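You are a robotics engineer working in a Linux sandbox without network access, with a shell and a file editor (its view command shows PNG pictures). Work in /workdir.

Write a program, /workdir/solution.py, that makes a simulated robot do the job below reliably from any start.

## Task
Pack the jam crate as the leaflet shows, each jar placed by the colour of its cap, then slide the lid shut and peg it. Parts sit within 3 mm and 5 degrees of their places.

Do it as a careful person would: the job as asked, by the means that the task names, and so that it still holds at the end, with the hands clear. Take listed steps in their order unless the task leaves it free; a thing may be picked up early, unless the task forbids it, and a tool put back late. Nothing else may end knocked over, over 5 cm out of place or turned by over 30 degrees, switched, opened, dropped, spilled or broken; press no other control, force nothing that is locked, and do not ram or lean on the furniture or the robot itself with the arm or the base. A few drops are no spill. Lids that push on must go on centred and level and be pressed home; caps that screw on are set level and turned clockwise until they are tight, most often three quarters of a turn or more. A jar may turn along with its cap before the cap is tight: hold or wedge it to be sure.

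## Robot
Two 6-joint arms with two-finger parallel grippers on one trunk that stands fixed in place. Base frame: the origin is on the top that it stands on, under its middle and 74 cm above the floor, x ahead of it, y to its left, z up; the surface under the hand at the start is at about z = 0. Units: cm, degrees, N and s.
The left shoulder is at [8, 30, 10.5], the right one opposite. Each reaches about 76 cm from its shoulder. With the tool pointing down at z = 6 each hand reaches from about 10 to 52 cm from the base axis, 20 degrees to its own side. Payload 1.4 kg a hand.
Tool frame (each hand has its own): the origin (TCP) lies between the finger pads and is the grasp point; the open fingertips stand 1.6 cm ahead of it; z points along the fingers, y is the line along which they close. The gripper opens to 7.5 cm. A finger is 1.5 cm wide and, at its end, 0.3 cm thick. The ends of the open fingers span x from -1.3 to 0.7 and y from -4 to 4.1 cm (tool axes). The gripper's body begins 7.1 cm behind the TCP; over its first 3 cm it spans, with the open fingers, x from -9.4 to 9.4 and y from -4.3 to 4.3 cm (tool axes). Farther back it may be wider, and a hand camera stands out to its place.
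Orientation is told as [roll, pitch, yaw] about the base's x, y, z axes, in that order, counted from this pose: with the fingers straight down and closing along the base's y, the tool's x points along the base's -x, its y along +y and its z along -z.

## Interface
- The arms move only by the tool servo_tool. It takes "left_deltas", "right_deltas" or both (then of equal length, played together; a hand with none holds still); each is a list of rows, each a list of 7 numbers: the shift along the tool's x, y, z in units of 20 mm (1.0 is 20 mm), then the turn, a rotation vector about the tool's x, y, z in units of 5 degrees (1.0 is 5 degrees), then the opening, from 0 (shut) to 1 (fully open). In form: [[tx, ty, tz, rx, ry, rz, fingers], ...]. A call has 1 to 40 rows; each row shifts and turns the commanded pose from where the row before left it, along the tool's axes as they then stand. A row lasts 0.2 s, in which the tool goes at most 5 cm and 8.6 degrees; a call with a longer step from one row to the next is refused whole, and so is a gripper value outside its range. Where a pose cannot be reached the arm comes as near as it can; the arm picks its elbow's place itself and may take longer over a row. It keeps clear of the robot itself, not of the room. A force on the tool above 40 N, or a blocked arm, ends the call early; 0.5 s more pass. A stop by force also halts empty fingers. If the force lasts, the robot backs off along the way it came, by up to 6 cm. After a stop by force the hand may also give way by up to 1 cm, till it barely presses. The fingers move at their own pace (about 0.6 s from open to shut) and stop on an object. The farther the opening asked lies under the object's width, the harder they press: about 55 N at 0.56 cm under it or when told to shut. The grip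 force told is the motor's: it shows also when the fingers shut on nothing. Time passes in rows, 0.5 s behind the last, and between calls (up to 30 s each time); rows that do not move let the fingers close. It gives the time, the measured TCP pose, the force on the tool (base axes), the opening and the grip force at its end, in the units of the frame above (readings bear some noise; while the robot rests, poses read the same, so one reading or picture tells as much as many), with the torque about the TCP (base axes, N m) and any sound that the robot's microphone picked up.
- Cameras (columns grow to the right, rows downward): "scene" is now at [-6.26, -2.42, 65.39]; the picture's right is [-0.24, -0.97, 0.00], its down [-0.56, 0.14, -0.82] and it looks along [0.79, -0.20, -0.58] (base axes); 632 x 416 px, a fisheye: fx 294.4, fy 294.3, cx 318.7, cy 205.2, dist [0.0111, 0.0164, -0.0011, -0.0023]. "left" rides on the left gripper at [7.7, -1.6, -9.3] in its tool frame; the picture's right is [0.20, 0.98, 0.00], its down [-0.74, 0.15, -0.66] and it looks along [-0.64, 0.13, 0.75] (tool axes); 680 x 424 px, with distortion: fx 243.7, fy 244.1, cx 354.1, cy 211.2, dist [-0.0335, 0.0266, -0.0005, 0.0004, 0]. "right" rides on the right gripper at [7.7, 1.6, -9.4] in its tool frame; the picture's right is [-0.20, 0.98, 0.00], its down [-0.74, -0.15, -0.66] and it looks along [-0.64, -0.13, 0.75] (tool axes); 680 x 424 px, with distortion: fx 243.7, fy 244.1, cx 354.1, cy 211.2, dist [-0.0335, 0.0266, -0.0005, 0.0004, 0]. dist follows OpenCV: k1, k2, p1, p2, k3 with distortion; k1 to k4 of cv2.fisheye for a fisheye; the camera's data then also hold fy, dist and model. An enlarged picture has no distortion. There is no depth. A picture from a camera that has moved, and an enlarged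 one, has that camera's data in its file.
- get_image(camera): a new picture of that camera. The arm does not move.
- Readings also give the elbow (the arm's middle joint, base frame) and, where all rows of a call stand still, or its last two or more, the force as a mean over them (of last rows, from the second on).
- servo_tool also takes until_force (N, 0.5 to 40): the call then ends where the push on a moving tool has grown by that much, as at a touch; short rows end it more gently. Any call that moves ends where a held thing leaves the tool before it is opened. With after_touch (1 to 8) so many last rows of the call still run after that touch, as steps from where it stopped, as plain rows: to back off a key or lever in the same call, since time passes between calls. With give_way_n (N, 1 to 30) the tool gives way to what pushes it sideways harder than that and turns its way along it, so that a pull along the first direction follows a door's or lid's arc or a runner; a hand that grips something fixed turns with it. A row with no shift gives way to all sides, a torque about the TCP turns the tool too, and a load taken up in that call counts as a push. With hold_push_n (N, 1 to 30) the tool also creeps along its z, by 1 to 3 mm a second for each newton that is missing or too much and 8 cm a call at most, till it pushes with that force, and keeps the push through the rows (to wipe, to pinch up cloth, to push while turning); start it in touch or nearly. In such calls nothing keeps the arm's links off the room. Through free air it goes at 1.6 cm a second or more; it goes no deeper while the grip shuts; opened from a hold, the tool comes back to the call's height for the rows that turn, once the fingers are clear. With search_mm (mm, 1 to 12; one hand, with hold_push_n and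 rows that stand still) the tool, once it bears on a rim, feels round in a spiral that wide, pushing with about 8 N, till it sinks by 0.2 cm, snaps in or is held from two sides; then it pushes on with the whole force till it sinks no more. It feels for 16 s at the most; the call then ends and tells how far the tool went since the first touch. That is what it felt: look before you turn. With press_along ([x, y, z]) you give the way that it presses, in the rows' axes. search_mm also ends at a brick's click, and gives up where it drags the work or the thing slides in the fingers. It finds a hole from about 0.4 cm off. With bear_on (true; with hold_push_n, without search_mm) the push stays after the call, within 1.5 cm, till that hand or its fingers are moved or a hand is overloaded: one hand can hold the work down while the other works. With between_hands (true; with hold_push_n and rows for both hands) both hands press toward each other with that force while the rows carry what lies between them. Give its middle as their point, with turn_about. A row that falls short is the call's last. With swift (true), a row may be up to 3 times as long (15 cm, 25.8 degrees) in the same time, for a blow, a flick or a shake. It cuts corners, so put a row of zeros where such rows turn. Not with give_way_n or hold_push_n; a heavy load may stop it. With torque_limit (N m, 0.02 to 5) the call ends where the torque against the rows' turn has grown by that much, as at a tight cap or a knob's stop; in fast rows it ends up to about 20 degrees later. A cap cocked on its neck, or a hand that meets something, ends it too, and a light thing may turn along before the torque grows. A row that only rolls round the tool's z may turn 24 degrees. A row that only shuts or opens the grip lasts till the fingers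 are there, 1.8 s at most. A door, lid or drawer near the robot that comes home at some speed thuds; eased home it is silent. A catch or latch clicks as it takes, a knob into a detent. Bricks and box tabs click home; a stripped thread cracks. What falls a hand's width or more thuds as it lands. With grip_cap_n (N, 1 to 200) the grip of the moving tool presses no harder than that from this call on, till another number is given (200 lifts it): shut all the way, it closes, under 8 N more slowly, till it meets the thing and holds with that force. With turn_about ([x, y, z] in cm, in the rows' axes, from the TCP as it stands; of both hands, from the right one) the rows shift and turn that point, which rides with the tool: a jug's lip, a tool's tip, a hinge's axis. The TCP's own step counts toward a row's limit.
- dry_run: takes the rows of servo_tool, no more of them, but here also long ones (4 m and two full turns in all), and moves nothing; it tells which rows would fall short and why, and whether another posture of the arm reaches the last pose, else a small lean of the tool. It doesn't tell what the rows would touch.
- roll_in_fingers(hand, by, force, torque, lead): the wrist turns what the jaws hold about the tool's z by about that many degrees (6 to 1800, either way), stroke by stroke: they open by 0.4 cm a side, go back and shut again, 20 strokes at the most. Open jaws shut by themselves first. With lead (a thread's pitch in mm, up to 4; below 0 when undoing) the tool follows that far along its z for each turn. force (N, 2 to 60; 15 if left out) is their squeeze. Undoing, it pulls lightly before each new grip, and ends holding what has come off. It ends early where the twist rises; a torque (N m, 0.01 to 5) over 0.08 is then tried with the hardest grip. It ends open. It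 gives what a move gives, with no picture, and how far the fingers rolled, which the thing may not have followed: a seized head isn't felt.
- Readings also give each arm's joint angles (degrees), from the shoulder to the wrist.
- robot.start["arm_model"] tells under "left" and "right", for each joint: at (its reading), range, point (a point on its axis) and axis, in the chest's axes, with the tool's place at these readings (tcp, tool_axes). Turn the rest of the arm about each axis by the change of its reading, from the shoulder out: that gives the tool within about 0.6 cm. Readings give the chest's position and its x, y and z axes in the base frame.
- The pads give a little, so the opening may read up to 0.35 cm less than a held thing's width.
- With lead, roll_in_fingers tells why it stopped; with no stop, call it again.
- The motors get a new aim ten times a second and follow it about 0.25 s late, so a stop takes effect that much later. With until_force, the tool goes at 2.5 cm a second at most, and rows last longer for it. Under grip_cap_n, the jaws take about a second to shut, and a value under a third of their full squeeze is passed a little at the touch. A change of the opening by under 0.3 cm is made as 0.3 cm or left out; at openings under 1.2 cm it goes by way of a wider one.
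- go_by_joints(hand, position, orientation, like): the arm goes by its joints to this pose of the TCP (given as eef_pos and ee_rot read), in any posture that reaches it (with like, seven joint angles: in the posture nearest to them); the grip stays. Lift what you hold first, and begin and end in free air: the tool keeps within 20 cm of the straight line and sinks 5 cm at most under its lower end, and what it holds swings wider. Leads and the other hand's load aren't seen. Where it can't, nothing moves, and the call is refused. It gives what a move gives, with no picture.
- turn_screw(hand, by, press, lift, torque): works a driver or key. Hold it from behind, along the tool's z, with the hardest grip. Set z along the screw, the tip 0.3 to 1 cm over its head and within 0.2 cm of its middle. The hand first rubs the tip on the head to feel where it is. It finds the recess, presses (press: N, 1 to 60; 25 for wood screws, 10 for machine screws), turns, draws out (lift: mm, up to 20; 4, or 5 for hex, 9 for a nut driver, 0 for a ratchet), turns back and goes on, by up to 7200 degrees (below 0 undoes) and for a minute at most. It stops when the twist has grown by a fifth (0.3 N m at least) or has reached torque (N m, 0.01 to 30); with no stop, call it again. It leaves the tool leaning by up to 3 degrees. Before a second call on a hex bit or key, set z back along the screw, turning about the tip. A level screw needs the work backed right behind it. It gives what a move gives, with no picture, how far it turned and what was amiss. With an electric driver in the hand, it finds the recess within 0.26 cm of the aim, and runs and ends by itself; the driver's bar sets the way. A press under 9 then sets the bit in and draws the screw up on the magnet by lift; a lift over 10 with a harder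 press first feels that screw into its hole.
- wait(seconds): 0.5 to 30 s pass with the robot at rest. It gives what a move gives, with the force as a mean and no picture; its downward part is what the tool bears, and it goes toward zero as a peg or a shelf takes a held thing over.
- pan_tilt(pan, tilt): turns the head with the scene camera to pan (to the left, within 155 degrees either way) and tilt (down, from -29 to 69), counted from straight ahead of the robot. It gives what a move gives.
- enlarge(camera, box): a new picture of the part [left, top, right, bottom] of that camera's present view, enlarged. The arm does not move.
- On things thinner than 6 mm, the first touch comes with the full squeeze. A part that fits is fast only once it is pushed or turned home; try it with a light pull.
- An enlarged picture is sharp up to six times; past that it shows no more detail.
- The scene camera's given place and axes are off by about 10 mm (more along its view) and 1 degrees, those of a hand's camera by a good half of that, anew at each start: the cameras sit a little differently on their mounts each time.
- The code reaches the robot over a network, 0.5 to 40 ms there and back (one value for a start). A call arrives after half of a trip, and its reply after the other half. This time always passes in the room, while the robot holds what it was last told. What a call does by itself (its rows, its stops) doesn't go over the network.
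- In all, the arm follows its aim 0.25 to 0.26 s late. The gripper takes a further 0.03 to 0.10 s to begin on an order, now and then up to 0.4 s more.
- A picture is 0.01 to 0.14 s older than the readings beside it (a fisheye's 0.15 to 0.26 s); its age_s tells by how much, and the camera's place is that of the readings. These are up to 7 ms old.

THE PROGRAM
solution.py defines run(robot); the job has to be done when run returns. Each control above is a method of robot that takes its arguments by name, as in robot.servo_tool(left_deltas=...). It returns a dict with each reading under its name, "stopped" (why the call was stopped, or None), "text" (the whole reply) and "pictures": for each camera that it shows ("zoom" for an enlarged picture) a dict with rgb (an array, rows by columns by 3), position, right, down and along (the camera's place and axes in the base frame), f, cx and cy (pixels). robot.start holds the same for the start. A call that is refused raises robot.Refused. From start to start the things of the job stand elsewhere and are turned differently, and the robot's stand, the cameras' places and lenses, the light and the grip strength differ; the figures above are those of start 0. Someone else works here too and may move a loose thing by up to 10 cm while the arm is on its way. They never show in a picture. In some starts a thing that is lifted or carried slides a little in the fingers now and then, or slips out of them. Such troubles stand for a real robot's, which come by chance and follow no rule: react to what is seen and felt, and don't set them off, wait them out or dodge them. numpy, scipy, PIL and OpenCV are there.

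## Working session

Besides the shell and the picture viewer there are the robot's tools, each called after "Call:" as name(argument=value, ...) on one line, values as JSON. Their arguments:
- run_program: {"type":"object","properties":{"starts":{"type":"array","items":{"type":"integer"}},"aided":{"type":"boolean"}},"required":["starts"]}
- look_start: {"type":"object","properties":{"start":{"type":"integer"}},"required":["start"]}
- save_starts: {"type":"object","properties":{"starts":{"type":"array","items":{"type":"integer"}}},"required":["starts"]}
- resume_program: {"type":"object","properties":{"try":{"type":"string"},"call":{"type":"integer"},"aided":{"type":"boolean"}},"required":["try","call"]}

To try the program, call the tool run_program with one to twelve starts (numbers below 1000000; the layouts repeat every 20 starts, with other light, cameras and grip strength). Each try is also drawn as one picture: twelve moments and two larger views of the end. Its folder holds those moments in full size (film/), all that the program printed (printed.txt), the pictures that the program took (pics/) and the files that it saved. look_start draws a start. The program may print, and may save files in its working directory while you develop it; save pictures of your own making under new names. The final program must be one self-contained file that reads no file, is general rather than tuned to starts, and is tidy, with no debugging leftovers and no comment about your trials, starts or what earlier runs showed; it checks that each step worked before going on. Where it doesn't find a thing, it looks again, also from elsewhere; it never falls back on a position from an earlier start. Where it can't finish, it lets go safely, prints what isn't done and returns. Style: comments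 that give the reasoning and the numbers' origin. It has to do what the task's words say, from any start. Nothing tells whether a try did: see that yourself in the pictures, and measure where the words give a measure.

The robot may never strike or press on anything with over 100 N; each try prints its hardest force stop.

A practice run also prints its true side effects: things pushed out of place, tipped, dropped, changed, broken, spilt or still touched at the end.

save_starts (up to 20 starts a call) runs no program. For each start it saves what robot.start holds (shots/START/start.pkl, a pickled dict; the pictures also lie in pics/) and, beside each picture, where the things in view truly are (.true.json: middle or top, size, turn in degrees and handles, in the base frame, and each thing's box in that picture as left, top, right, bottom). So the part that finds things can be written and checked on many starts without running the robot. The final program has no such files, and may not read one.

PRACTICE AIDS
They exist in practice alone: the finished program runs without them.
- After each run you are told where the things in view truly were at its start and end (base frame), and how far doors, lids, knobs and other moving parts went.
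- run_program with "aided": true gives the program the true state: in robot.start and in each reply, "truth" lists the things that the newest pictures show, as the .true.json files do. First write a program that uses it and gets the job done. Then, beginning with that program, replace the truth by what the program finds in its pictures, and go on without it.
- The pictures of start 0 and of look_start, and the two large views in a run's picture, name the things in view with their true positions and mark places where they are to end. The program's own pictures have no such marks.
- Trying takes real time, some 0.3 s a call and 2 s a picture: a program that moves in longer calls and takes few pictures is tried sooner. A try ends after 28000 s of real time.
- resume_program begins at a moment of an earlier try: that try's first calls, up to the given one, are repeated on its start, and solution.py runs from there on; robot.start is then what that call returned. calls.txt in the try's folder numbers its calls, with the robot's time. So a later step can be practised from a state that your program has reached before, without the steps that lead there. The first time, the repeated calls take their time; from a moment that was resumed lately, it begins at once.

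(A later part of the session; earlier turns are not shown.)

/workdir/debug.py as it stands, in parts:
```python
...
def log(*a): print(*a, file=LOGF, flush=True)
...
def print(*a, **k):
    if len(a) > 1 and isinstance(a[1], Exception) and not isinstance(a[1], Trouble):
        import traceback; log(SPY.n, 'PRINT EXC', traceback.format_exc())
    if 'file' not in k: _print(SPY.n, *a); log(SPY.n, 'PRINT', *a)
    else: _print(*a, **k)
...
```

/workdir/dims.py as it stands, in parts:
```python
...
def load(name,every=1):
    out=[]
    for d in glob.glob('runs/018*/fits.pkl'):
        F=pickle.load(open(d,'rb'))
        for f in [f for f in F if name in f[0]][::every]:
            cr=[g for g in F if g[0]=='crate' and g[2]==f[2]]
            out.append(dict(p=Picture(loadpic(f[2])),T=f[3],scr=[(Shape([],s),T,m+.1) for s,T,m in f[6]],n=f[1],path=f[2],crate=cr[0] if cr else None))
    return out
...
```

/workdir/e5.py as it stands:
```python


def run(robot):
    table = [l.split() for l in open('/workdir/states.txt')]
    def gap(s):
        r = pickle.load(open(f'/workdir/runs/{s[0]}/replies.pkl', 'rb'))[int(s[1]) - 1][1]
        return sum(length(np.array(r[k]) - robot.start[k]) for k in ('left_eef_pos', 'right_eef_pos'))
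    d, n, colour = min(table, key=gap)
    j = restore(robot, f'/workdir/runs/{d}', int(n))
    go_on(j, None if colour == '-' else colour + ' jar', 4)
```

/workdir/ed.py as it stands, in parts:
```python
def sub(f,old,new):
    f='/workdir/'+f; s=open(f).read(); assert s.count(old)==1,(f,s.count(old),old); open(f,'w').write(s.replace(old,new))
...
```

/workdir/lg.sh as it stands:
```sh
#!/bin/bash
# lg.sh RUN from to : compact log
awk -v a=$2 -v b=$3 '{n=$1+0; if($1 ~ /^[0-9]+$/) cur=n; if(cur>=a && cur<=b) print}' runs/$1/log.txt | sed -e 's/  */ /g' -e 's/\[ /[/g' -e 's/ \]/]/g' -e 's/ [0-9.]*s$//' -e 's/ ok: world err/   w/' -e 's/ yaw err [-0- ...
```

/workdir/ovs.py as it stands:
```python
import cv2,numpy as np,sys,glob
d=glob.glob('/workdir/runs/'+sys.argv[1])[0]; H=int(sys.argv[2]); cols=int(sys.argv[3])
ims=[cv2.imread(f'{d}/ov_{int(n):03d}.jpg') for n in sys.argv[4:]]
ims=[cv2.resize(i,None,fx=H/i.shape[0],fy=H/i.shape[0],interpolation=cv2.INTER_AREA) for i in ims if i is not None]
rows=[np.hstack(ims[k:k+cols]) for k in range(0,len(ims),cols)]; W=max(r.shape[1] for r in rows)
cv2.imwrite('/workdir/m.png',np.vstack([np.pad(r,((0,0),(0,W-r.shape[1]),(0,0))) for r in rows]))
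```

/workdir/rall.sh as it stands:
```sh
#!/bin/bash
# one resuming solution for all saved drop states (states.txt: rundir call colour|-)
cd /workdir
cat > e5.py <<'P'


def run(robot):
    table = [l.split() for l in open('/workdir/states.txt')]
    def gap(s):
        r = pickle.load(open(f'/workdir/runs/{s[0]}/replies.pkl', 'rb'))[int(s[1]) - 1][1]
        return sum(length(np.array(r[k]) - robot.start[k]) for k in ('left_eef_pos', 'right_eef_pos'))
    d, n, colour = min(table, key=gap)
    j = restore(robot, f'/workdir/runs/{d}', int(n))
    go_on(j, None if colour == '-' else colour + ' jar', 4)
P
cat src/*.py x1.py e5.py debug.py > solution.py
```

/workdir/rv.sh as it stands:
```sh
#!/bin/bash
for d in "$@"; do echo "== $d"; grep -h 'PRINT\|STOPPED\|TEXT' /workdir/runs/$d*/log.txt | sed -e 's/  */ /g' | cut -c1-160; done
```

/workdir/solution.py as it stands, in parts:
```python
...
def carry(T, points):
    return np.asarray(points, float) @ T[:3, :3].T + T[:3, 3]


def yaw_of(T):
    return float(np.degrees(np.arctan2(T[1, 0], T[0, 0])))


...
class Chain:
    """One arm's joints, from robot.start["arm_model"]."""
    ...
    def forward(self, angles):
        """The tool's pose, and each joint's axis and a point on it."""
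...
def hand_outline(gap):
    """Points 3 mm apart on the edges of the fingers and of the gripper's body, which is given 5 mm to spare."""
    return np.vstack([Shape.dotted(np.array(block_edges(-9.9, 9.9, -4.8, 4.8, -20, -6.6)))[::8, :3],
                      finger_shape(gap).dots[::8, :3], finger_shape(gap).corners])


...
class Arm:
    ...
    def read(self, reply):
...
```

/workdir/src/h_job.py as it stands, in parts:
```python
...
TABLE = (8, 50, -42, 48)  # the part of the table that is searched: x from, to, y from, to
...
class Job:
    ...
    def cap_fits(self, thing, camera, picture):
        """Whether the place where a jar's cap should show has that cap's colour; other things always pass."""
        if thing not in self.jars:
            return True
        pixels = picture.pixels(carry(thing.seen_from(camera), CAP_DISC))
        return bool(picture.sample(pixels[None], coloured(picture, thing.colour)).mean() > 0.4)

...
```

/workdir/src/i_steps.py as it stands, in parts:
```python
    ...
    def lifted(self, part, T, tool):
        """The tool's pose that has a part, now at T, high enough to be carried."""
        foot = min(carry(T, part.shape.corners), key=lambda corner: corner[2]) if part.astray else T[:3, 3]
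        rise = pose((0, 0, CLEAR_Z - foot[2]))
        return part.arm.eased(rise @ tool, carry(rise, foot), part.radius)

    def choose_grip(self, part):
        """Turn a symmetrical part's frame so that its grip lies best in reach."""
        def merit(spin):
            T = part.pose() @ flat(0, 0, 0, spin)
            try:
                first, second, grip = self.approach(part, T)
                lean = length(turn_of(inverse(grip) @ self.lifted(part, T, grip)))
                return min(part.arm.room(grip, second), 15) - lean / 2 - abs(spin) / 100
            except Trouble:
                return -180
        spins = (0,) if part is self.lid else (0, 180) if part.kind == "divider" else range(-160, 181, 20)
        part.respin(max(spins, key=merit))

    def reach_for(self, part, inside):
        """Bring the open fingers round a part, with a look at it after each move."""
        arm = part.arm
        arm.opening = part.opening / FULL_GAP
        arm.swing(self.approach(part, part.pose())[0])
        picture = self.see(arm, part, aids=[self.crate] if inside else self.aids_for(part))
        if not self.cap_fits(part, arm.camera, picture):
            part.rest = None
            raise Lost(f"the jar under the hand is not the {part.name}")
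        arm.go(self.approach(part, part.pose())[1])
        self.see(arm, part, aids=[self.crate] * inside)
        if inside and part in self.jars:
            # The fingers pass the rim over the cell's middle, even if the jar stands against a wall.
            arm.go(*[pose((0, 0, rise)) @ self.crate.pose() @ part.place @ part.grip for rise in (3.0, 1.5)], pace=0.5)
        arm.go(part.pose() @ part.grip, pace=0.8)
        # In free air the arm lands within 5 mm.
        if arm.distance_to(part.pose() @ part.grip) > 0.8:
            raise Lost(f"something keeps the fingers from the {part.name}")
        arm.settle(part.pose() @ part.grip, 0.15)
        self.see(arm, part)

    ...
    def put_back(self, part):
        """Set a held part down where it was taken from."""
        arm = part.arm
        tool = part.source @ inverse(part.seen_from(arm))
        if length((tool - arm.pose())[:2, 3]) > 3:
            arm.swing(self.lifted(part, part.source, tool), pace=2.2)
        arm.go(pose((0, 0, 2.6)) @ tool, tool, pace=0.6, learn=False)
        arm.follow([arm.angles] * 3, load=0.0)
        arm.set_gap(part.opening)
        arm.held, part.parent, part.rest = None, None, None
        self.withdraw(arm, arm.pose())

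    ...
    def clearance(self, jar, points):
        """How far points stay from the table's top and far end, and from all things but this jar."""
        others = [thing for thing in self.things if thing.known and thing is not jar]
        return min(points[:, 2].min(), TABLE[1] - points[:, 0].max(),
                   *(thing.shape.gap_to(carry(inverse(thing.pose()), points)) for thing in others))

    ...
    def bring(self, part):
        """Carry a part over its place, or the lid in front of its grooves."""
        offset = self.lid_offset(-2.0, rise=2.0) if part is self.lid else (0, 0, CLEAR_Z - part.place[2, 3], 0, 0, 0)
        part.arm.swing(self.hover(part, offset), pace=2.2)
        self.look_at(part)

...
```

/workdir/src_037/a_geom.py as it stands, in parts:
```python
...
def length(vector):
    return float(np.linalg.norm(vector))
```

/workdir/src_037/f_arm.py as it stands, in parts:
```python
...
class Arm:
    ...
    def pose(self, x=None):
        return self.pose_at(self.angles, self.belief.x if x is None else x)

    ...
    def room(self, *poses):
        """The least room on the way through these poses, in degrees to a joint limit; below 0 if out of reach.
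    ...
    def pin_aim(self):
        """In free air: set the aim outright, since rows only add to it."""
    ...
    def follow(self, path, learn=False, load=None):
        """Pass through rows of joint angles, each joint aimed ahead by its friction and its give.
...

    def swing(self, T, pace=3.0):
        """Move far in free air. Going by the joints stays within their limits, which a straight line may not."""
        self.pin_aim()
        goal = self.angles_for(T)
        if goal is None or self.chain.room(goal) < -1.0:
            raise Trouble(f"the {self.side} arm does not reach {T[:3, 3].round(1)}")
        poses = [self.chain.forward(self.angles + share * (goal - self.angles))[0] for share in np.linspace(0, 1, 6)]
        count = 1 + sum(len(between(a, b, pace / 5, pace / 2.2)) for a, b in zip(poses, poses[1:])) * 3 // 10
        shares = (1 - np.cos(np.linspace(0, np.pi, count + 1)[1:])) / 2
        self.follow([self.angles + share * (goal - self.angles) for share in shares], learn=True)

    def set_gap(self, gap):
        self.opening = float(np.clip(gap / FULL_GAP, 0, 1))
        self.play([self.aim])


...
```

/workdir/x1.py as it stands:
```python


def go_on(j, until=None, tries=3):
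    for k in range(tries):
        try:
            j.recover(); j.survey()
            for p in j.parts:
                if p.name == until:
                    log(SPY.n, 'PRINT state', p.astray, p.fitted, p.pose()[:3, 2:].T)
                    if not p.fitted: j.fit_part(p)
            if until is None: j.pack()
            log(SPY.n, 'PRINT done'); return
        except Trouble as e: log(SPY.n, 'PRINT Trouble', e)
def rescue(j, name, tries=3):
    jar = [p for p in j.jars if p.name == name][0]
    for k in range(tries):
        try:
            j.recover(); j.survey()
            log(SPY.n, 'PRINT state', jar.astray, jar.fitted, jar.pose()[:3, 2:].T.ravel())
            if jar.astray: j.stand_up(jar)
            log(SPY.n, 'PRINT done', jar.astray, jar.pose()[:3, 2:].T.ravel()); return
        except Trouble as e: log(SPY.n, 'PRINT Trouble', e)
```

```bash
cd /workdir && ./rv.sh 038; ./lg.sh 038_start103 258 305 | grep -v ' cap \|seek' | cut -c1-140 | head -60
```

```text
== 038
278 PRINT state True False [[ 0.01 -0.14 0.99]
283 PRINT grip: jar [24.78 16.71 4.89] [ 0.01 -0.14 0.99] lean 0 open 6.6 tool z [-0.01 0.14 -0.99] clear 0.76
294 PRINT stand at [38. 10. 0.] tilt 0 heading 0 in hand [ 0.17 -0.01 6.86] lean -1
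355 PRINT done
 258 fit lid share 0.93 n 527 odd 3.3 shift [0.05 0.15 -0.16 -0.09 -0.08 -0.05]
   w [-0.51 -0.13 -0.1] in crate [26.07 5.53 2.88] true [26.01 5.25 3.] tilt 0
 259 fit peg share 0.83 n 91 odd 3.7 shift [0.13 0.16 -0.17 0.11 -0.13 0.01]
   w [-0.63 -0.23 -0.01] in crate [39.11 4.47 2.28] true [38.93 4.18 2.3] tilt 0
 260 fit purple jar share 0.19 n 172 odd 17.3 shift [0.89 -0.26 0.05 -0.01 -0.02 0.02]
 262 fit purple jar share 0.54 n 214 odd 1.6 shift [-0.35 -0.82 -0.15 0.01 0.07 -0.01]
 263 fit purple jar share 0.96 n 54 odd 0.9 shift [-0.29 -0.22 -0.14 0.07 0.07 0.]
 264 fit purple jar share 0.96 n 85 odd 0.6 shift [0.02 -0.31 0.04 0.12 0.02 -0.03]
 265 fit purple jar share 0.87 n 253 odd 6.1 shift [1.83 -0.93 1.4 -2.65 -12.42 -0.02]
 266 fit purple jar share 0.86 n 261 odd 10.2 shift [2.43 -0.74 1.74 -7.34 -16.45 0.02]
 267 fit purple jar share 0.86 n 256 odd 11.4 shift [2.56 -0.27 1.79 -8.01 -18.39 -0.02]
 268 fit purple jar share 0.53 n 276 odd 1.7 shift [0.83 0.21 0.68 -0.19 -8.38 -0.]
 269 fit purple jar share 0.86 n 259 odd 6.8 shift [2.03 -0.63 1.47 -4.55 -13.37 0.01]
 270 fit purple jar share 0.86 n 258 odd 8.9 shift [2.19 -1.16 1.65 -6.14 -14.71 -0.01]
 271 fit purple jar share 0.86 n 257 odd 5.0 shift [1.58 -0.63 1.39 -0.61 -12.02 -0.01]
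 272 fit purple jar share 0.85 n 264 odd 12.3 shift [2.55 -0.4 1.73 -8.12 -20.53 0.02]
 273 fit purple jar share 0.87 n 255 odd 13.2 shift [2.57 0.05 1.69 -7.77 -22.51 0.04]
 274 fit purple jar share 0.87 n 253 odd 6.1 shift [1.83 -0.93 1.4 -2.63 -12.43 -0.01]
   w [-0.2 -0.03 -0.41] in crate [-13.5 1.34 4.57] true [-13.52 1.16 5.] tilt 9
 275 fit yellow jar share 0.93 n 304 odd 0.9 shift [-0.03 -0.05 0.03 0.09 0.04 -0.02]
   w [-0.36 -0. -0.07] in crate [-28.34 16.07 3.67] true [-28.19 16.21 3.8] tilt 0
 276 fit green jar share 0.90 n 308 odd 0.4 shift [0.05 0.03 -0.07 -0.01 0.03 0.01]
   w [-0.41 -0.16 -0.06] in crate [-19.51 16.67 3.68] true [-19.5 16.76 3.8] tilt 0
 277 fit blue jar share 0.83 n 338 odd 0.2 shift [-0.01 -0.02 0.01 -0.05 -0.04 -0.03]
   w [-0.37 -0.08 -0.06] in crate [-27.71 7.28 3.71] true [-27.73 7.42 3.8] tilt 0
 278 fit orange jar share 0.83 n 375 odd 1.2 shift [0.05 0.07 -0.11 0.04 0.04 0.02]
   w [-0.39 -0.04 -0.06] in crate [-27.12 -1.52 3.74] true [-27.18 -1.37 3.8] tilt 0
278 PRINT state True False [[0.01 -0.14 0.99]
 [24.77 17.24 1.27]]
 278 t=400 > fit_part purple jar
 278 t=400 > stand_up purple jar
 278 t=400 > grasp purple jar
 278 t=400 > view_crate left
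 280 fit crate share 0.93 n 711 odd 1.3 shift [0.09 0.01 0.03 0. -0.11 -0.09]
   w [-0.5 -0.01 -0.01] 
 281 fit crate share 0.95 n 376 odd 1.8 shift [-0.77 0.32 -0.23 -1.31 0.21 -0.22]
   w [-0.42 0.03 -0.01] 
 283 fit crate share 0.96 n 462 odd 4.2 shift [0.05 -0.12 -0.2 -0.53 0.49 0.15]
   w [-0.39 -0.01 -0.01] 
 283 fit purple jar share 0.88 n 114 odd 0.9 shift [0.05 -0.17 0.32 0.03 0.17 0.]
   w [-0.22 -0.09 -0.17] in crate [-13.46 1.18 4.82] true [-13.52 1.16 5.] tilt 9
283 PRINT grip: jar [24.78 16.71 4.89] [0.01 -0.14 0.99] lean 0 open 6.6 tool z [-0.01 0.14 -0.99] clear 0.76
 285 fit yellow jar share 0.73 n 38 odd 1.6 shift [0.01 0.03 0.29 0.04 -0.33 0.03]
   w [-0.25 0.02 -0.06] in crate [-28.37 16.04 3.68] true [-28.19 16.21 3.8] tilt 0
 285 fit green jar share 0.92 n 94 odd 2.5 shift [0.05 -0.01 -0.06 0.25 0.29 0.07]
   w [-0.3 -0.13 -0.06] in crate [-19.54 16.64 3.69] true [-19.5 16.76 3.8] tilt 0
 285 fit blue jar share 0.89 n 74 odd 1.8 shift [0.04 0.05 -0.03 -0.05 0.35 -0.01]
   w [-0.26 -0.06 -0.06] in crate [-27.74 7.24 3.72] true [-27.73 7.42 3.8] tilt 0
 285 fit orange jar share 0.89 n 58 odd 1.2 shift [-0.01 0.03 -0.06 -0. -0.17 -0.03]
   w [-0.28 -0.02 -0.06] in crate [-27.13 -1.56 3.75] true [-27.18 -1.37 3.8] tilt 0
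 285 fit purple jar share 0.95 n 83 odd 1.5 shift [-0.06 -0.05 -0.08 -0.11 -0.19 0.02]
   w [-0.2 -0.11 -0.24] in crate [-13.42 1.21 4.75] true [-13.52 1.16 5.] tilt 9
 286 go left [24.87 16.32 11.4] miss [-0.26 0.08 0.26] [-0.09 0.07 -0.25] F [0.5 -0.3 3.7] gap 6.58
 287 fit purple jar share 0.95 n 72 odd 1.8 shift [-0.06 0.06 0.14 -0.05 -0.23 0.01]
   w [-0.21 -0.11 -0.21] in crate [-13.42 1.2 4.79] true [-13.52 1.16 5.] tilt 9
 288 go left [24.86 16.32 8.43] miss [-0.12 -0.12 0.01] [0.33 0.47 0.16] F [1.6 1.8 2.7] gap 6.58
 289 go left [24.86 16.32 8.43] miss [-0.01 0.01 -0.] [-0.1 0.29 -0.1] F [3.2 -3. 1.5] gap 6.58
 290 fit purple jar share 0.97 n 73 odd 2.6 shift [-0.02 -0.07 0.19 -0.09 -0.12 0.05]
   w [-0.21 -0.11 -0.16] in crate [-13.42 1.18 4.83] true [-13.52 1.16 5.] tilt 9
 291 t=457 > lift purple jar
```

Call:
resume_program(try="026_start5", call=181, aided=true)

```text
start 5: the program ran to its end; ended at 471 s after 104 calls; force stops 0; side effects: none; picture: runs/039_start5/film.png
truly, at the start (base frame, cm): jam crate middle [34.7, 3.5, 4.5], turned -95.0 degrees; long divider middle [44.0, -25.0, 3.0], turned -90.0 degrees; short divider middle [38.5, -18.2, 3.0], turned -90.0 degrees; short divider middle [38.5, -31.8, 3.0], turned -90.0 degrees; strawberry jam jar middle [34.7, 22.4, 3.8], turned -120.0 degrees; quince jam jar middle [42.8, 31.9, 3.8], turned -106.0 degrees; plum jam jar middle [25.9, 21.7, 3.8], turned -92.0 degrees; gooseberry jam jar middle [43.5, 23.1, 3.8], turned -78.0 degrees; apricot jam jar middle [25.2, 30.5, 3.8], turned -64.0 degrees; blueberry jam jar middle [34.0, 31.2, 3.8], turned -50.0 degrees; sliding lid middle [28.0, -22.8, 3.0], turned -90.0 degrees; lid peg middle [27.5, -35.8,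 2.3], turned -90.0 degrees; green tray middle [34.4, 26.8, 0.8], turned -85.0 degrees; green tray middle [33.5, -25.0, 1.1], turned -90.0 degrees; yellow t-shirt middle [43.7, 53.6, 3.4], its own corners (two of the hem, then the upper outer ends) [[43.7, 46.7, 0.2], [43.7, 52.4, 0.1], [53.0, 56.5, 0.1], [35.5, 47.7, 0.5]], the middle of its top edge [44.2, 62.7, 0.2], 21% lying open; jam crate leaflet middle [60.0, 6.0, 13.3], turned -90.0 degrees
truly, at the end (base frame, cm): jam crate middle [24.2, 2.8, 4.5], turned -89.0 degrees; long divider middle [24.2, 2.9, 3.2], turned -89.0 degrees; short divider middle [24.1, 6.0, 3.2], turned -180.0 degrees; short divider middle [24.2, -0.2, 3.2], turned -179.0 degrees; strawberry jam jar middle [27.2, 8.9, 4.0], turned -173.0 degrees; quince jam jar middle [42.8, 31.9, 3.8], turned -106.0 degrees; plum jam jar middle [25.7, 21.9, 3.8], turned -91.0 degrees; gooseberry jam jar middle [43.7, 23.3, 3.8], turned -77.0 degrees; apricot jam jar middle [25.2, 30.5, 3.8], turned -64.0 degrees; blueberry jam jar middle [34.0, 31.2, 3.8], turned -50.0 degrees; sliding lid middle [28.0, -22.7, 3.0], turned -90.0 degrees; lid peg middle [27.5, -35.8, 2.3], turned -90.0 degrees; green tray middle [33.5, -25.0, 1.1], turned -90.0 degrees; green tray middle [34.4, 26.8, 0.8], turned -85.0 degrees; jam crate leaflet middle [60.0, 6.0, 13.3], turned -90.0 degrees
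```

Call:
resume_program(try="026_start4", call=183, aided=true)

```text
start 4: the program ran to its end; ended at 572 s after 132 calls; force stops 0; side effects: none; picture: runs/040_start4/film.png
truly, at the start (base frame, cm): jam crate middle [32.8, 0.9, 4.5], turned 9.0 degrees; long divider middle [44.0, -25.0, 3.0], turned -90.0 degrees; short divider middle [38.5, -18.2, 3.0], turned -90.0 degrees; short divider middle [38.5, -31.8, 3.0], turned -90.0 degrees; strawberry jam jar middle [33.4, 21.8, 3.8], turned -127.0 degrees; quince jam jar middle [42.4, 30.3, 3.8], turned -113.0 degrees; plum jam jar middle [24.6, 22.0, 3.8], turned -99.0 degrees; gooseberry jam jar middle [42.2, 21.5, 3.8], turned -85.0 degrees; apricot jam jar middle [24.8, 30.8, 3.8], turned -71.0 degrees; blueberry jam jar middle [33.6, 30.6, 3.8], turned -57.0 degrees; sliding lid middle [28.0, -22.8, 3.0], turned -90.0 degrees; lid peg middle [27.5, -35.8, 2.3], turned -90.0 degrees; green tray middle [33.5, 26.2, 0.8], turned -92.0 degrees; green tray middle [33.5, -25.0, 1.1], turned -90.0 degrees; yellow t-shirt middle [43.7, 53.6, 3.4], its own corners (two of the hem, then the upper outer ends) [[43.7, 46.7, 0.2], [43.7, 52.4, 0.1], [53.0, 56.5, 0.1], [35.5, 47.7, 0.5]], the middle of its top edge [44.2, 62.7, 0.2], 21% lying open; jam crate leaflet middle [58.8, 5.5, 13.3], turned -91.0 degrees
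truly, at the end (base frame, cm): jam crate middle [23.2, 2.6, 4.5], turned -89.0 degrees; long divider middle [23.2, 2.7, 3.2], turned -89.0 degrees; short divider middle [23.2, 5.7, 3.2], turned -179.0 degrees; short divider middle [23.2, -0.5, 3.2], turned 1.0 degrees; strawberry jam jar middle [35.0, 24.8, 3.1], turned 20.0 degrees; quince jam jar middle [42.4, 30.3, 3.8], turned -113.0 degrees; plum jam jar middle [24.6, 22.0, 3.8], turned -99.0 degrees; gooseberry jam jar middle [42.2, 21.5, 3.8], turned -85.0 degrees; apricot jam jar middle [24.8, 30.8, 3.8], turned -71.0 degrees; blueberry jam jar middle [33.7, 31.0, 3.8], turned -56.0 degrees; sliding lid middle [28.0, -22.8, 3.0], turned -90.0 degrees; lid peg middle [27.5, -35.8, 2.3], turned -90.0 degrees; green tray middle [33.5, 26.2, 0.8], turned -92.0 degrees; green tray middle [33.5, -25.0, 1.1], turned -90.0 degrees; yellow t-shirt middle [43.7, 53.6, 3.4], its own corners (two of the hem, then the upper outer ends) [[43.7, 46.7, 0.2], [43.7, 52.4, 0.1], [53.0, 56.5, 0.1], [35.5, 47.7, 0.5]], the middle of its top edge [44.2, 62.7, 0.2], 21% lying open; jam crate leaflet middle [58.8, 5.5, 13.3], turned -91.0 degrees
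```

Call:
resume_program(try="026_start11", call=273, aided=true)

```text
start 11: the program ran to its end; ended at 621 s after 125 calls; force stops 0; side effects: jam crate is still touched; picture: runs/041_start11/film.png
truly, at the start (base frame, cm): jam crate middle [33.2, 3.3, 4.5], turned -86.0 degrees; long divider middle [43.5, -24.2, 3.0], turned -92.0 degrees; short divider middle [38.3, -17.2, 3.0], turned -92.0 degrees; short divider middle [37.8, -30.7, 3.0], turned -92.0 degrees; strawberry jam jar middle [34.2, 21.9, 3.8], turned -121.0 degrees; quince jam jar middle [42.4, 31.2, 3.8], turned -107.0 degrees; plum jam jar middle [25.4, 21.3, 3.8], turned -93.0 degrees; gooseberry jam jar middle [42.9, 22.4, 3.8], turned -79.0 degrees; apricot jam jar middle [24.8, 30.1, 3.8], turned -65.0 degrees; blueberry jam jar middle [33.6, 30.7, 3.8], turned -51.0 degrees; sliding lid middle [27.6, -21.3, 3.0], turned -92.0 degrees; lid peg middle [26.6, -34.3, 2.3], turned -92.0 degrees; green tray middle [33.9, 26.3, 0.8], turned -86.0 degrees; green tray middle [33.1, -23.7, 1.1], turned -92.0 degrees; yellow t-shirt middle [43.7, 53.6, 3.4], its own corners (two of the hem, then the upper outer ends) [[43.7, 46.7, 0.2], [43.7, 52.4, 0.1], [53.0, 56.5, 0.1], [35.5, 47.7, 0.5]], the middle of its top edge [44.2, 62.7, 0.2], 21% lying open; jam crate leaflet middle [59.6, 5.3, 13.3], turned -89.0 degrees
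truly, at the end (base frame, cm): jam crate middle [28.9, 4.5, 4.5], turned -109.0 degrees; long divider middle [28.9, 4.6, 3.2], turned -109.0 degrees; short divider middle [29.9, 7.5, 3.2], turned 161.0 degrees; short divider middle [27.9, 1.7, 3.2], turned 163.0 degrees; strawberry jam jar middle [33.8, 9.4, 4.0], turned 64.0 degrees; quince jam jar middle [31.8, 3.5, 4.0], turned -126.0 degrees; plum jam jar middle [29.7, -2.1, 4.0], turned -113.0 degrees; gooseberry jam jar middle [40.5, 7.9, 3.4], turned -23.0 degrees; apricot jam jar middle [24.8, 30.1, 3.8], turned -65.0 degrees; blueberry jam jar middle [33.6, 30.7, 3.8], turned -51.0 degrees; sliding lid middle [27.6, -21.3, 3.0], turned -92.0 degrees; lid peg middle [26.6, -34.3, 2.3], turned -92.0 degrees; jam crate leaflet middle [59.6, 5.3, 13.3], turned -89.0 degrees; green tray middle [33.9, 26.3, 0.8], turned -86.0 degrees; green tray middle [33.0, -23.7, 1.1], turned -92.0 degrees
```

Call:
resume_program(try="026_start8", call=263, aided=true)

```text
start 8: the program ran to its end; ended at 731 s after 181 calls; force stops 0; side effects: none; picture: runs/042_start8/film.png
truly, at the start (base frame, cm): jam crate middle [32.9, 0.8, 4.5], turned -23.0 degrees; long divider middle [44.0, -25.0, 3.0], turned -90.0 degrees; short divider middle [38.5, -18.2, 3.0], turned -90.0 degrees; short divider middle [38.5, -31.8, 3.0], turned -90.0 degrees; strawberry jam jar middle [32.1, 22.3, 3.8], turned -125.0 degrees; quince jam jar middle [42.0, 32.3, 3.8], turned 56.0 degrees; plum jam jar middle [23.3, 22.3, 3.8], turned -97.0 degrees; gooseberry jam jar middle [40.9, 22.3, 3.8], turned -83.0 degrees; apricot jam jar middle [23.3, 31.1, 3.8], turned -69.0 degrees; blueberry jam jar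 middle [32.1, 31.1, 3.8], turned -55.0 degrees; sliding lid middle [28.0, -22.8, 3.0], turned -90.0 degrees; lid peg middle [27.5, -35.8, 2.3], turned -90.0 degrees; green tray middle [32.1, 26.7, 0.8], turned -90.0 degrees; green tray middle [33.5, -25.0, 1.1], turned -90.0 degrees; yellow t-shirt middle [43.7, 53.6, 3.4], its own corners (two of the hem, then the upper outer ends) [[43.7, 46.7, 0.2], [43.7, 52.4, 0.1], [53.0, 56.5, 0.1], [35.5, 47.7, 0.5]], the middle of its top edge [44.2, 62.7, 0.2], 21% lying open; jam crate leaflet middle [59.0, 8.7, 13.3], turned -91.0 degrees
truly, at the end (base frame, cm): jam crate middle [22.4, 3.5, 4.5], turned -90.0 degrees; long divider middle [22.4, 3.6, 3.2], turned -90.0 degrees; short divider middle [22.4, 6.6, 3.2], turned 162.0 degrees; short divider middle [22.4, 0.5, 3.2], turned -164.0 degrees; strawberry jam jar middle [25.4, 9.7, 4.0], turned 21.0 degrees; quince jam jar middle [19.3, 4.7, 4.0], turned -146.0 degrees; plum jam jar middle [25.4, -2.3, 4.0], turned -115.0 degrees; gooseberry jam jar middle [40.9, 22.3, 3.8], turned -83.0 degrees; apricot jam jar middle [23.3, 31.1, 3.8], turned -69.0 degrees; blueberry jam jar middle [32.1, 31.1, 3.8], turned -55.0 degrees; sliding lid middle [28.0, -22.7, 3.0], turned -90.0 degrees; lid peg middle [27.5, -35.8, 2.3], turned -90.0 degrees; green tray middle [32.1, 26.7, 0.8], turned -90.0 degrees; green tray middle [33.5, -25.0, 1.1], turned -90.0 degrees; jam crate leaflet middle [59.0, 8.7, 13.3], turned -91.0 degrees; yellow t-shirt middle [43.7, 53.6, 3.4], its own corners (two of the hem, then the upper outer ends) [[43.7, 46.7, 0.2], [43.7, 52.4, 0.1], [53.0, 56.5, 0.1], [35.5, 47.7, 0.5]], the middle of its top edge [44.2, 62.7, 0.2], 21% lying open
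```

```bash
cd /workdir && ./rv.sh 039 040 041 042
```

```text
== 039
207 PRINT state True False [[ 0.31 0.95 0.03]
212 PRINT grip: jar [34.04 23.4 2.82] [0.3 0.95 0.03] lean -80 open 6.6 tool z [-0.05 -0.14 -0.99] clear 0.45
222 PRINT stand at [38. 10. 0.9] tilt 19 heading 75 in hand [0.91 0.01 6.34] lean -76
285 PRINT done
== 040
209 PRINT state True False [[-0.37 0.93 0.03]
214 PRINT grip: jar [34.72 24.63 2.87] [-0.37 0.93 0.03] lean 40 open 6.6 tool z [ 0.27 -0.69 -0.67] clear 0.04
216 PRINT Trouble the jar under the hand is not the red jar
242 PRINT state True False [[-0.37 0.93 0.03]
247 PRINT grip: jar [34.59 24.64 3.01] [-0.37 0.93 0.03] lean -70 open 6.6 tool z [ 0.12 -0.29 -0.95] clear 0.3
249 PRINT Trouble the jar under the hand is not the red jar
275 PRINT state True False [[-0.37 0.93 0.04]
280 PRINT grip: jar [34.49 24.74 3.03] [-0.37 0.93 0.04] lean -70 open 6.6 tool z [ 0.12 -0.29 -0.95] clear 0.32
282 PRINT Trouble the jar under the hand is not the red jar
308 PRINT state True False [[-0.37 0.93 0.04]
313 PRINT grip: jar [34.52 24.8 2.88] [-0.37 0.93 0.04] lean -70 open 6.6 tool z [ 0.11 -0.29 -0.95] clear 0.32
315 PRINT Trouble the jar under the hand is not the red jar
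== 041
296 PRINT state True False [[ 0.04 -1. -0.03]
301 PRINT grip: jar [24.82 6.11 10.63] [ 0.04 -1. -0.03] lean 90 open 6.6 tool z [-0. 0.03 -1. ] clear 1.13
303 PRINT Trouble the jar under the hand is not the green jar
324 PRINT state True False [[ 0.04 -1. -0.01]
329 PRINT grip: jar [25.03 5.94 10.1 ] [ 0.04 -1. -0.01] lean 90 open 6.6 tool z [-0. 0.01 -1. ] clear 0.8
339 PRINT stand at [38. 7. 1.27] tilt 28 heading -90 in hand [-0.75 0.01 6.22] lean 89
364 PRINT Trouble something keeps the fingers from the green jar
373 PRINT state False False [[ 0. -0. 1. ]
381 PRINT Trouble something keeps the fingers from the green jar
390 PRINT state False False [[ 0. -0. 1. ]
398 PRINT Trouble something keeps the fingers from the green jar
== 042
304 PRINT state True False [[ 0.87 -0.49 -0.04]
309 PRINT Trouble the yellow jar is not where it should be
349 PRINT state True False [[ 0.87 -0.49 -0.03]
354 PRINT Trouble the yellow jar is not where it should be
394 PRINT state True False [[ 0.85 -0.53 -0.03]
399 PRINT Trouble the yellow jar is not where it should be
439 PRINT state True False [[ 0.92 -0.39 -0.05]
444 PRINT Trouble the yellow jar is not where it should be
```

```bash
cd /workdir && ./lg.sh 041_start11 329 400 | grep ' go \|PRINT\|fit crate\|MOVED\|> \|fit green' | grep -v seek | cut -c1-135 | head -50; python3 - <<'E'
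import pickle
R=pickle.load(open('/workdir/runs/041_start11/replies.pkl','rb')); last=None
for k,(n,r) in enumerate(R):
    t=r.get('truth'); t=t.get('things') if isinstance(t,dict) else t
    c=[(x['centre'],x['yaw']) for x in (t or []) if x['name']=='jam crate']
    if c and c!=last: print(274+k,c); last=c
E
```

```text
 329 fit crate share 0.88 n 356 odd 4.2 shift [-0.16 0.26 -0.05 -0.04 0.04 0.26]
 329 fit crate share 0.88 n 356 odd 0.2 shift [-0.16 0.26 -0.05 -0.06 0.04 0.28] LOOSE
 329 fit green jar share 0.99 n 72 odd 2.6 shift [-0.21 -0.07 0.02 0.18 -0.3 0.01]
329 PRINT grip: jar [25.03 5.94 10.1] [0.04 -1. -0.01] lean 90 open 6.6 tool z [-0. 0.01 -1.] clear 0.8
 331 fit green jar share 0.99 n 76 odd 3.2 shift [-0.04 -0.17 0.15 0.17 -0.45 0.17]
 332 go left [25.11 3.12 13.99] miss [-0.11 -0.06 0.03] [-0.11 -0.01 -0.05] F [0.3 -1.8 3.4] gap 6.6
 333 fit green jar share 0.99 n 99 odd 5.5 shift [0.09 0.03 -0.07 0.33 -0.67 0.12]
 334 go left [25.09 3.15 10.97] miss [-0.01 0.07 -0.04] [0.65 0.14 -0.13] F [2.9 -5.4 2.2] gap 6.6
 335 fit green jar share 0.98 n 117 odd 4.2 shift [0. -0.01 0.03 0.39 -0.31 0.11]
 336 t=508 > lift green jar
 337 go left [25.11 3.23 13.38] miss [0.07 -0.14 -0.46] [-0.23 0. -0.04] F [-5.8 7.1 -7.] gap 4.85
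 338 go left [25.18 3.09 13.66] miss [0.08 -0.17 -0.43] [-0.09 0.01 -0.] F [-2.8 3.9 -5.] gap 4.85
 339 fit green jar share 0.94 n 108 odd 2.5 shift [0.07 -0.06 -0.05 -0.54 -0.3 0.01]
339 PRINT stand at [38. 7. 1.27] tilt 28 heading -90 in hand [-0.75 0.01 6.22] lean 89
 339 t=511 > put_back green jar
 341 go left [38. 4.74 7.11] miss [0.95 -0.64 1.86] [-2.66 -3.61 -0.56] F [2. 0.4 4.5] gap 4.85
 344 go left [39.47 4.08 11.68] miss [0.07 0.06 -0.31] [0.06 0.14 0.13] F [0.1 -0.5 -2.2] gap 6.55
 345 go left [39.54 4.13 16.] miss [0.04 0.01 -0.4] [0.11 0.32 -0.02] F [-0.8 -0.5 -4.2] gap 6.55
 345 t=526 > survey
 347 fit crate share 0.20 n 978 odd 3.6 shift [0.04 0.08 -0.1 -0.08 -0.02 0.2]
 347 fit crate share 0.32 n 975 odd 20.7 shift [1.83 2.65 -0.01 0.13 0.04 -2.07] LOOSE
 348 fit crate share 0.93 n 268 odd 1.3 shift [-0.07 0.07 -0.12 -0.03 0.11 1.3]
 348 fit crate share 0.83 n 284 odd 6.9 shift [0.04 -0.13 -0.24 0.01 -0.34 1.35]
 348 fit crate share 0.83 n 284 odd 9.8 shift [1.93 -0.08 -0.24 -0.02 -0.32 1.33]
 348 fit crate share 0.93 n 271 odd 18.5 shift [0.24 -4.29 -0.13 -0.04 0.08 1.29]
 349 fit crate share 0.99 n 912 odd 2.2 shift [-0.01 0.06 -0.05 0.21 0.1 1.25]
 349 fit crate share 0.79 n 964 odd 20.2 shift [0.01 -0.07 -0.08 -0.17 -0.74 1.64]
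 349 fit crate share 0.99 n 912 odd 2.2 shift [-0.01 0.06 -0.05 0.21 0.1 1.25]
 352 fit green jar share 0.35 n 134 odd 12.6 shift [0.44 -0.69 -0.03 0. 0.05 -0.03]
 354 fit green jar share 0.98 n 120 odd 2.0 shift [-0.12 -0.19 -0.32 0.08 0.04 -0.]
 354 fit green jar share 0.98 n 120 odd 2.0 shift [-0.12 -0.19 -0.32 0.08 0.04 -0.]
 356 t=531 > grasp green jar
 356 t=531 > view_crate left
 358 fit crate share 0.98 n 790 odd 0.4 shift [0.03 0.01 -0. 0.06 0.04 -0.04]
 359 fit crate share 0.96 n 390 odd 1.5 shift [-0.01 -0.03 -0.13 -0.1 -0.05 -0.17]
 361 fit green jar share 0.89 n 117 odd 10.8 shift [-0.1 0.07 -0.56 -0.96 0.48 -0.05]
 362 go left [39.72 7.62 9.95] miss [-0.08 -0.25 0.62] [-0.68 -0.76 -0.34] F [-0.3 -4.3 4.3] gap 6.55
 363 fit green jar share 0.86 n 133 odd 2.1 shift [0.06 -0. -0.19 -0.32 0.03 -0.03]
 364 go left [39.72 7.62 6.95] miss [-0.14 -0.2 3.55] [-1.55 -2.52 -0.02] F [-1. -3. 19.5] gap 6.55
364 PRINT Trouble something keeps the fingers from the green jar
 364 t=565 > recover
 365 go left [39.58 7.42 12.99] miss [-0.06 0.02 -0.41] [0.34 0.26 -0.09] F [-2.6 1.7 -2.4] gap 6.55
 366 go left [39.52 7.44 16.] miss [-0.06 0.03 -0.28] [0.11 0.22 -0.09] F [-4.2 3.1 -3.5] gap 6.55
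 366 t=568 > survey
 368 fit crate share 0.98 n 1015 odd 0.6 shift [0. 0. 0.04 0.1 0.03 0.03]
 371 fit green jar share 0.97 n 120 odd 0.8 shift [-0.07 0.01 -0.12 -0.07 0. 0.01]
373 PRINT state False False [[0. -0. 1.]
 373 t=574 > fit_part green jar
 373 t=574 > grasp green jar
 373 t=574 > view_crate left
274 [([24.1, 3.7, 4.5], -89.0)]
340 [([29.2, 4.5, 4.5], -109.0)]
343 [([28.9, 4.5, 4.5], -109.0)]
```

```bash
cd /workdir && ./lg.sh 042_start8 263 310 | grep 'yellow' | cut -c1-135 | head -50; ls runs/042_start8/ov_3*.jpg | head -8 | tr '\n' ' '; python3 ovs.py 042_start8 400 3 264 301 309
```

```text
 269 t=421 > seek yellow jar 
 270 fit yellow jar share 0.36 n 179 odd 16.3 shift [-0.64 -0.63 0.01 -0.03 -0.07 -0.03]
270 cap yellow jar 0.0
 272 fit yellow jar share 0.24 n 199 odd 1.1 shift [0.21 0.2 -0.15 0.03 -0.12 0.]
272 cap yellow jar 0.92
 273 fit yellow jar share 0.27 n 231 odd 1.8 shift [0.92 0.62 0.03 -0.02 -0.04 -0.01]
273 cap yellow jar 1.0
 274 fit yellow jar share 0.27 n 290 odd 6.3 shift [-0.88 0.31 0.57 0.1 -0.02 0.06]
274 cap yellow jar 0.92
 275 fit yellow jar share 0.48 n 59 odd 15.0 shift [-1.63 0.1 1.81 -15.67 -25.5 0.01]
275 cap yellow jar 1.0
 276 fit yellow jar share 0.49 n 59 odd 13.4 shift [3.99 -0.81 1.93 0.12 1.67 0.04]
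276 cap yellow jar 1.0
 277 fit yellow jar share 0.28 n 46 odd 0.3 shift [-0.31 -0.22 -0.09 -1.42 3.75 0.]
277 cap yellow jar 1.0
 278 fit yellow jar share 0.37 n 91 odd 5.2 shift [-0.63 -0.59 -1.09 17.91 1.5 0.]
278 cap yellow jar 1.0
 279 fit yellow jar share 0.25 n 46 odd 1.3 shift [-0.08 -0.3 -0.31 3.85 -9.06 0.]
279 cap yellow jar 1.0
 280 fit yellow jar share 0.41 n 118 odd 5.5 shift [-1.15 -0.65 -0.02 -4.36 18.39 0.02]
280 cap yellow jar 0.99
 281 fit yellow jar share 0.38 n 91 odd 0.2 shift [0.06 -0.18 -0.16 -1.1 3.48 0.]
281 cap yellow jar 0.94
 282 fit yellow jar share 0.41 n 80 odd 4.1 shift [-0.32 0.52 -2.01 3.79 -9.16 0.04]
282 cap yellow jar 1.0
 283 fit yellow jar share 0.79 n 31 odd 28.4 shift [-0.47 -1.7 2.88 -40.8 5.74 -0.02]
283 cap yellow jar 0.97
 284 fit yellow jar share 0.50 n 87 odd 13.4 shift [-0.65 -1.76 0.19 -17.16 24.57 -0.01]
 287 fit yellow jar share 0.53 n 63 odd 38.8 shift [-0.63 -0.97 -0.16 0.01 -0.08 -0.05]
287 cap yellow jar 0.0
 288 fit yellow jar share 0.54 n 39 odd 0.2 shift [-0.07 0.12 0.09 0.01 -0. 0.01]
288 cap yellow jar 0.0
 289 fit yellow jar share 0.29 n 21 odd 4.1 shift [0.16 -1.64 -0.13 -0.01 -0.02 -0.05]
 290 fit yellow jar share 0.00 n 0 odd 0.0 shift [-0.01 0.08 0.01 0. 0. 0.]
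 291 fit yellow jar share 0.83 n 42 odd 5.6 shift [-2.15 1.41 0.67 6.22 4.76 0.02]
291 cap yellow jar 0.78
 292 fit yellow jar share 0.84 n 42 odd 9.6 shift [-2.74 2.2 0.97 3.37 6.23 0.02]
292 cap yellow jar 0.87
 293 fit yellow jar share 0.86 n 41 odd 24.4 shift [-2.93 2.95 0.8 -19.59 24.83 0.03]
293 cap yellow jar 0.87
 294 fit yellow jar share 0.92 n 15 odd 3.2 shift [-0.96 0.57 1.41 -7.27 5.68 0.01]
 295 fit yellow jar share 0.87 n 60 odd 2.0 shift [-1. -1.4 0.15 1.37 1.63 0.01]
295 cap yellow jar 0.69
 296 fit yellow jar share 0.85 n 43 odd 12.8 shift [0.07 1.61 -0.77 -29.27 -3.44 0.]
296 cap yellow jar 0.78
 297 fit yellow jar share 1.00 n 2 odd 1.0 shift [-0.67 0.32 -0.01 2.95 6.43 0.01]
 298 fit yellow jar share 0.87 n 36 odd 6.1 shift [-0.54 0.27 2.4 13.22 1.38 -0.]
298 cap yellow jar 0.57
 299 fit yellow jar share 0.77 n 32 odd 12.0 shift [-1.23 0.52 0.54 -16.87 23.9 0.02]
299 cap yellow jar 0.54
runs/042_start8/ov_300.jpg runs/042_start8/ov_302.jpg runs/042_start8/ov_303.jpg runs/042_start8/ov_304.jpg runs/042_start8/ov_306.jpg runs/042_start8/ov_307.jpg runs/042_start8/ov_311.jpg runs/042_start8/ov_312.jpg [ WARN:0@0.011] global loadsave.cpp:275 findDecoder imread_('/workdir/runs/042_start8/ov_264.jpg'): can't open/read file: check file path/integrity
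[ WARN:0@0.011] global loadsave.cpp:275 findDecoder imread_('/workdir/runs/042_start8/ov_301.jpg'): can't open/read file: check file path/integrity
[ WARN:0@0.011] global loadsave.cpp:275 findDecoder imread_('/workdir/runs/042_start8/ov_309.jpg'): can't open/read file: check file path/integrity
Traceback (most recent call last):
  File "/workdir/ovs.py", line 5, in <module>
    rows=[np.hstack(ims[k:k+cols]) for k in range(0,len(ims),cols)]; W=max(r.shape[1] for r in rows)
                                                                       ~~~^^^^^^^^^^^^^^^^^^^^^^^^^^
ValueError: max() iterable argument is empty
```

```bash
cd /workdir && python3 - <<'E'
import pickle,numpy as np,os
os.chdir('/tmp/rp'); G={}; exec(open('/workdir/solution.py').read(),G); globals().update({k:v for k,v in G.items() if not k.startswith('__') and k!='print'})
for run,a in (('041_start11',338-274),('039_start5',221-182)):
    R=pickle.load(open(f'/workdir/runs/{run}/replies.pkl','rb'))
    ch=Chain(pickle.load(open(f'/workdir/runs/{run}/start.pkl','rb')),'left')
    qs=[np.array(r['left_joint angles'])[ch.real] for n,r in R[a:a+6] if 'left_joint angles' in r]
    print(qs[:4]); q0,q1=qs[0],qs[1 if '041' in run else 2]
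    for s in np.linspace(0,1,7):
        T=ch.forward(q0+s*(q1-q0))[0]; sg=1 if '041' in run else -1
        print(T[:3,3].round(1),'jar foot',carry(T,(6.1*sg,0,.9)).round(1),'cam',carry(T,(9.9,0,-6.6)).round(1))
E
```

```text
[array([ 58.3,  20.2,  77.4,  78.6,  89.5, -30.9]), array([ 21. ,   5.5, 101.2,  37.1,  35.1, -52.5]), array([ 21.1,   9.5, 117.5,  10.6,  33.9, -51.8]), array([ 21.1,   9.5, 117.5,  10.5,  33.9, -51.8])]
[25.7  2.2 13.8] jar foot [25.6  8.2 12.5] cam [25.4 12.4 19.7]
[27.6  1.8 13.2] jar foot [27.2  7.5 11. ] cam [27.3 12.9 17.4]
[29.7  1.6 13.2] jar foot [29.2  6.9 10. ] cam [29.4 13.3 15.4]
[32.   1.8 13.8] jar foot [31.4  6.4  9.7] cam [31.6 13.7 13.9]
[34.3  2.3 14.8] jar foot [33.9  6.1 10. ] cam [34.  14.1 12.8]
[36.6  3.4 16.2] jar foot [36.5  6.4 10.8] cam [36.5 14.7 12.2]
[38.5  5.1 17.9] jar foot [38.9  7.1 12.1] cam [39.  15.5 12.3]
[array([ 10.9,   4.1,  96.8,  79.8,  82. , -95.7]), array([ 8.7, 19.1, 91.8, 74.4, 45.9, 41.4]), array([ 8.1, 23.2, 90.5, 72.5, 35.7, 80.1]), array([  8.3,  28.1, 101.9,  54.3,  32.7,  80.2])]
[35.1 26.5 13.6] jar foot [33.3 20.5 13.6] cam [38.1 36.7 18.8]
[33.5 24.3 12.6] jar foot [34.9 18.3 13.1] cam [31.6 35.3 16.6]
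[32.3 21.1 12.3] jar foot [36.5 16.6 12.7] cam [26.1 30.4 16.3]
[32.  17.4 13. ] jar foot [37.7 15.3 12.3] cam [23.4 23.5 18.5]
[33.  13.9 14.3] jar foot [38.6 14.2 11.8] cam [24.7 16.5 22.4]
[35.2 11.  15.9] jar foot [39.  13.  11.5] cam [29.9 11.3 26.5]
[38.4  9.2 17. ] jar foot [39.2 11.9 11.5] cam [37.9  8.9 28.9]
```

```bash
cd /workdir && python3 - <<'E'
from ed import sub, cut
f='src/f_arm.py'; h='src/h_job.py'; i='src/i_steps.py'
sub(f,'''    def swing(self, T, pace=3.0):
        """Move far in free air. Going by the joints stays within their limits, which a straight line may not."""
''','''    def swing(self, T, pace=3.0, arch=0.0):
        """Move far in free air. Going by the joints stays within their limits, which a straight line may not.

        Half way the shoulder is raised by arch degrees.
        """
''')
sub(f,'''        self.follow([self.angles + share * (goal - self.angles) for share in shares], learn=True)
''','''        self.follow([self.angles + share * (goal - self.angles) - [0, arch * np.sin(np.pi * share), 0, 0, 0, 0]
                     for share in shares], learn=True)
''')
sub(i,'''            arm.swing(self.lifted(part, part.source, tool), pace=2.2)
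''','''            # A part that is turned over on the way would dip by up to 3 cm.
            arm.swing(self.lifted(part, part.source, tool), pace=2.2, arch=8)
''')
sub(i,"        if not self.cap_fits(part, arm.camera, picture):","        if not (part.astray or self.cap_fits(part, arm.camera, picture)):")
sub(i,'''                return min(part.arm.room(grip, second), 15) - lean / 2 - abs(spin) / 100
''','''                cramped = part in self.jars and self.clearance(part, carry(grip, hand)) < 0
                return min(part.arm.room(grip, second), 15) - lean / 2 - abs(spin) / 100 - 30 * cramped
''')
sub(i,'''        spins = (0,) if part is self.lid''','''        hand = hand_outline(part.opening)
        spins = (0,) if part is self.lid''')
sub(i,'''        """How far points stay from the table's top and far end, and from all things but this jar."""
        others = [thing for thing in self.things if thing.known and thing is not jar]
        return min(points[:, 2].min(), TABLE[1] - points[:, 0].max(),
''','''        """How far points stay from the table, from the leaflet that leans back behind it and from all other things."""
        others = [thing for thing in self.things if thing.known and thing is not jar]
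        return min(points[:, 2].min(), (TABLE[1] - 2 + points[:, 2] / 3 - points[:, 0]).min(),
''')
E
cat >> debug.py <<'E'
_chg = Job.choose_grip
def _ch(self, part):
    _chg(self, part)
    if part in self.jars: log(SPY.n, 'GRIP', part.name, 'heading', round(yaw_of(part.pose())), 'clear', round(self.clearance(part, carry(part.pose() @ part.grip, hand_outline(part.opening))), 2))
Job.choose_grip = _ch
E
./build.sh; for n in 0 5 11; do OMP_NUM_THREADS=1 python3 mock.py $n | tail -1; grep GRIP /tmp/mock/log.txt | awk '{printf "%s %s %s | ", $3,$6,$8}'; echo; done
sed -i 's/ - 30 \* cramped//' solution.py;  for n in 0 5 11; do OMP_NUM_THREADS=1 python3 mock.py $n | tail -1; grep GRIP /tmp/mock/log.txt | awk '{printf "%s %s %s | ", $3,$6,$8}'; echo; done
```

```text
layout 0 robot time 396 calls 212 pics 194 cpu 17
red 0 2.08 | purple 0 2.2 | yellow 0 2.35 | green 80 4.25 | blue 0 3.28 | orange -40 4.26 | 
layout 5 robot time 404 calls 213 pics 194 cpu 15
red 40 1.77 | purple 0 2.15 | yellow 0 2.41 | green 100 2.1 | blue 0 3.28 | orange -40 4.26 | 
layout 11 robot time 400 calls 212 pics 194 cpu 15
red 40 1.68 | purple 0 2.17 | yellow 0 2.37 | green -120 0.72 | blue 0 3.28 | orange -40 4.26 | 
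layout 0 robot time 396 calls 212 pics 194 cpu 15
red 0 2.08 | purple 0 2.2 | yellow 0 2.35 | green 80 4.25 | blue 0 3.28 | orange -40 4.26 | 
layout 5 robot time 404 calls 213 pics 194 cpu 15
red 40 1.77 | purple 0 2.15 | yellow 0 2.41 | green 100 2.1 | blue 0 3.28 | orange -40 4.26 | 
layout 11 robot time 400 calls 212 pics 194 cpu 15
red 40 1.68 | purple 0 2.17 | yellow 0 2.37 | green -120 0.72 | blue 0 3.28 | orange -40 4.26 | 
```

```bash
cd /workdir && cat >> x1.py <<'E'
def drop(j, name, share):
    jar = [p for p in j.jars if p.name == name][0]; arm = jar.arm; real = arm.robot
    class Cut:
        def servo_tool(s, left_deltas):
            rows = left_deltas; k = max(0, int(share * len(rows)) - 1)
            r = real.servo_tool(left_deltas=rows[:k] + [x[:6] + [0.8] for x in rows[k:k + 3]])
            r['stopped'] = 'forced drop'; return r
    arm.robot = Cut()
    try: j.bring(jar)
    except Trouble: pass
    arm.robot = real; arm.pin_aim(); arm.set_gap(0)
E
python3 - <<'E'
s=open('/workdir/rall.sh').read()
s=s.replace("d, n, colour = min(table, key=gap)","d, n, colour, *share = min(table, key=gap)").replace("    go_on(j, None","    if share: drop(j, colour + ' jar', float(share[0]))\n    go_on(j, None")
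s=s.replace("""        r = pickle.load(open(f'/workdir/runs/{s[0]}/replies.pkl', 'rb'))[int(s[1]) - 1][1]
        return sum(length(np.array(r[k]) - robot.start[k]) for k in ('left_eef_pos', 'right_eef_pos'))""","""        R = pickle.load(open(f'/workdir/runs/{s[0]}/replies.pkl', 'rb'))[:int(s[1])]
        r = [r for _, r in R if 'left_eef_pos' in r][-1]
        return sum(length(np.array(r[k]) - robot.start[k]) for k in ('left_eef_pos', 'right_eef_pos'))""")
open('/workdir/rall.sh','w').write(s)
E
for s in 100 101 104 105 106 107 108 109 110; do echo -n "$s: "; grep -h '> bring .* jar' runs/037_start$s/log.txt | awk '{printf "%s %s | ",$1,$5}'; echo; done
python3 - <<'E'
import pickle
R=pickle.load(open('/workdir/runs/037_start100/replies.pkl','rb')); print([(n,'left_eef_pos' in r) for n,r in R[200:210]])
E
```

```text
100: 157 red | 196 purple | 238 yellow | 277 green | 314 blue | 350 orange | 
101: 158 red | 193 purple | 229 yellow | 261 green | 293 blue | 332 orange | 
104: 158 red | 201 purple | 237 yellow | 279 green | 322 blue | 361 orange | 
105: 161 red | 203 purple | 239 yellow | 277 green | 320 blue | 360 orange | 
106: 161 red | 200 purple | 236 yellow | 275 green | 312 blue | 353 orange | 
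107: 166 red | 204 purple | 245 yellow | 287 green | 321 blue | 359 orange | 
108: 164 red | 200 purple | 233 yellow | 267 green | 307 blue | 342 orange | 
109: 164 red | 198 purple | 235 yellow | 267 green | 302 blue | 346 orange | 
110: 158 red | 194 purple | 229 yellow | 271 green | 306 blue | 344 orange | 
[('get_image', False), ('enlarge', False), ('servo_tool', True), ('servo_tool', True), ('servo_tool', True), ('servo_tool', True), ('servo_tool', True), ('get_image', False), ('enlarge', False), ('servo_tool', True)]
```

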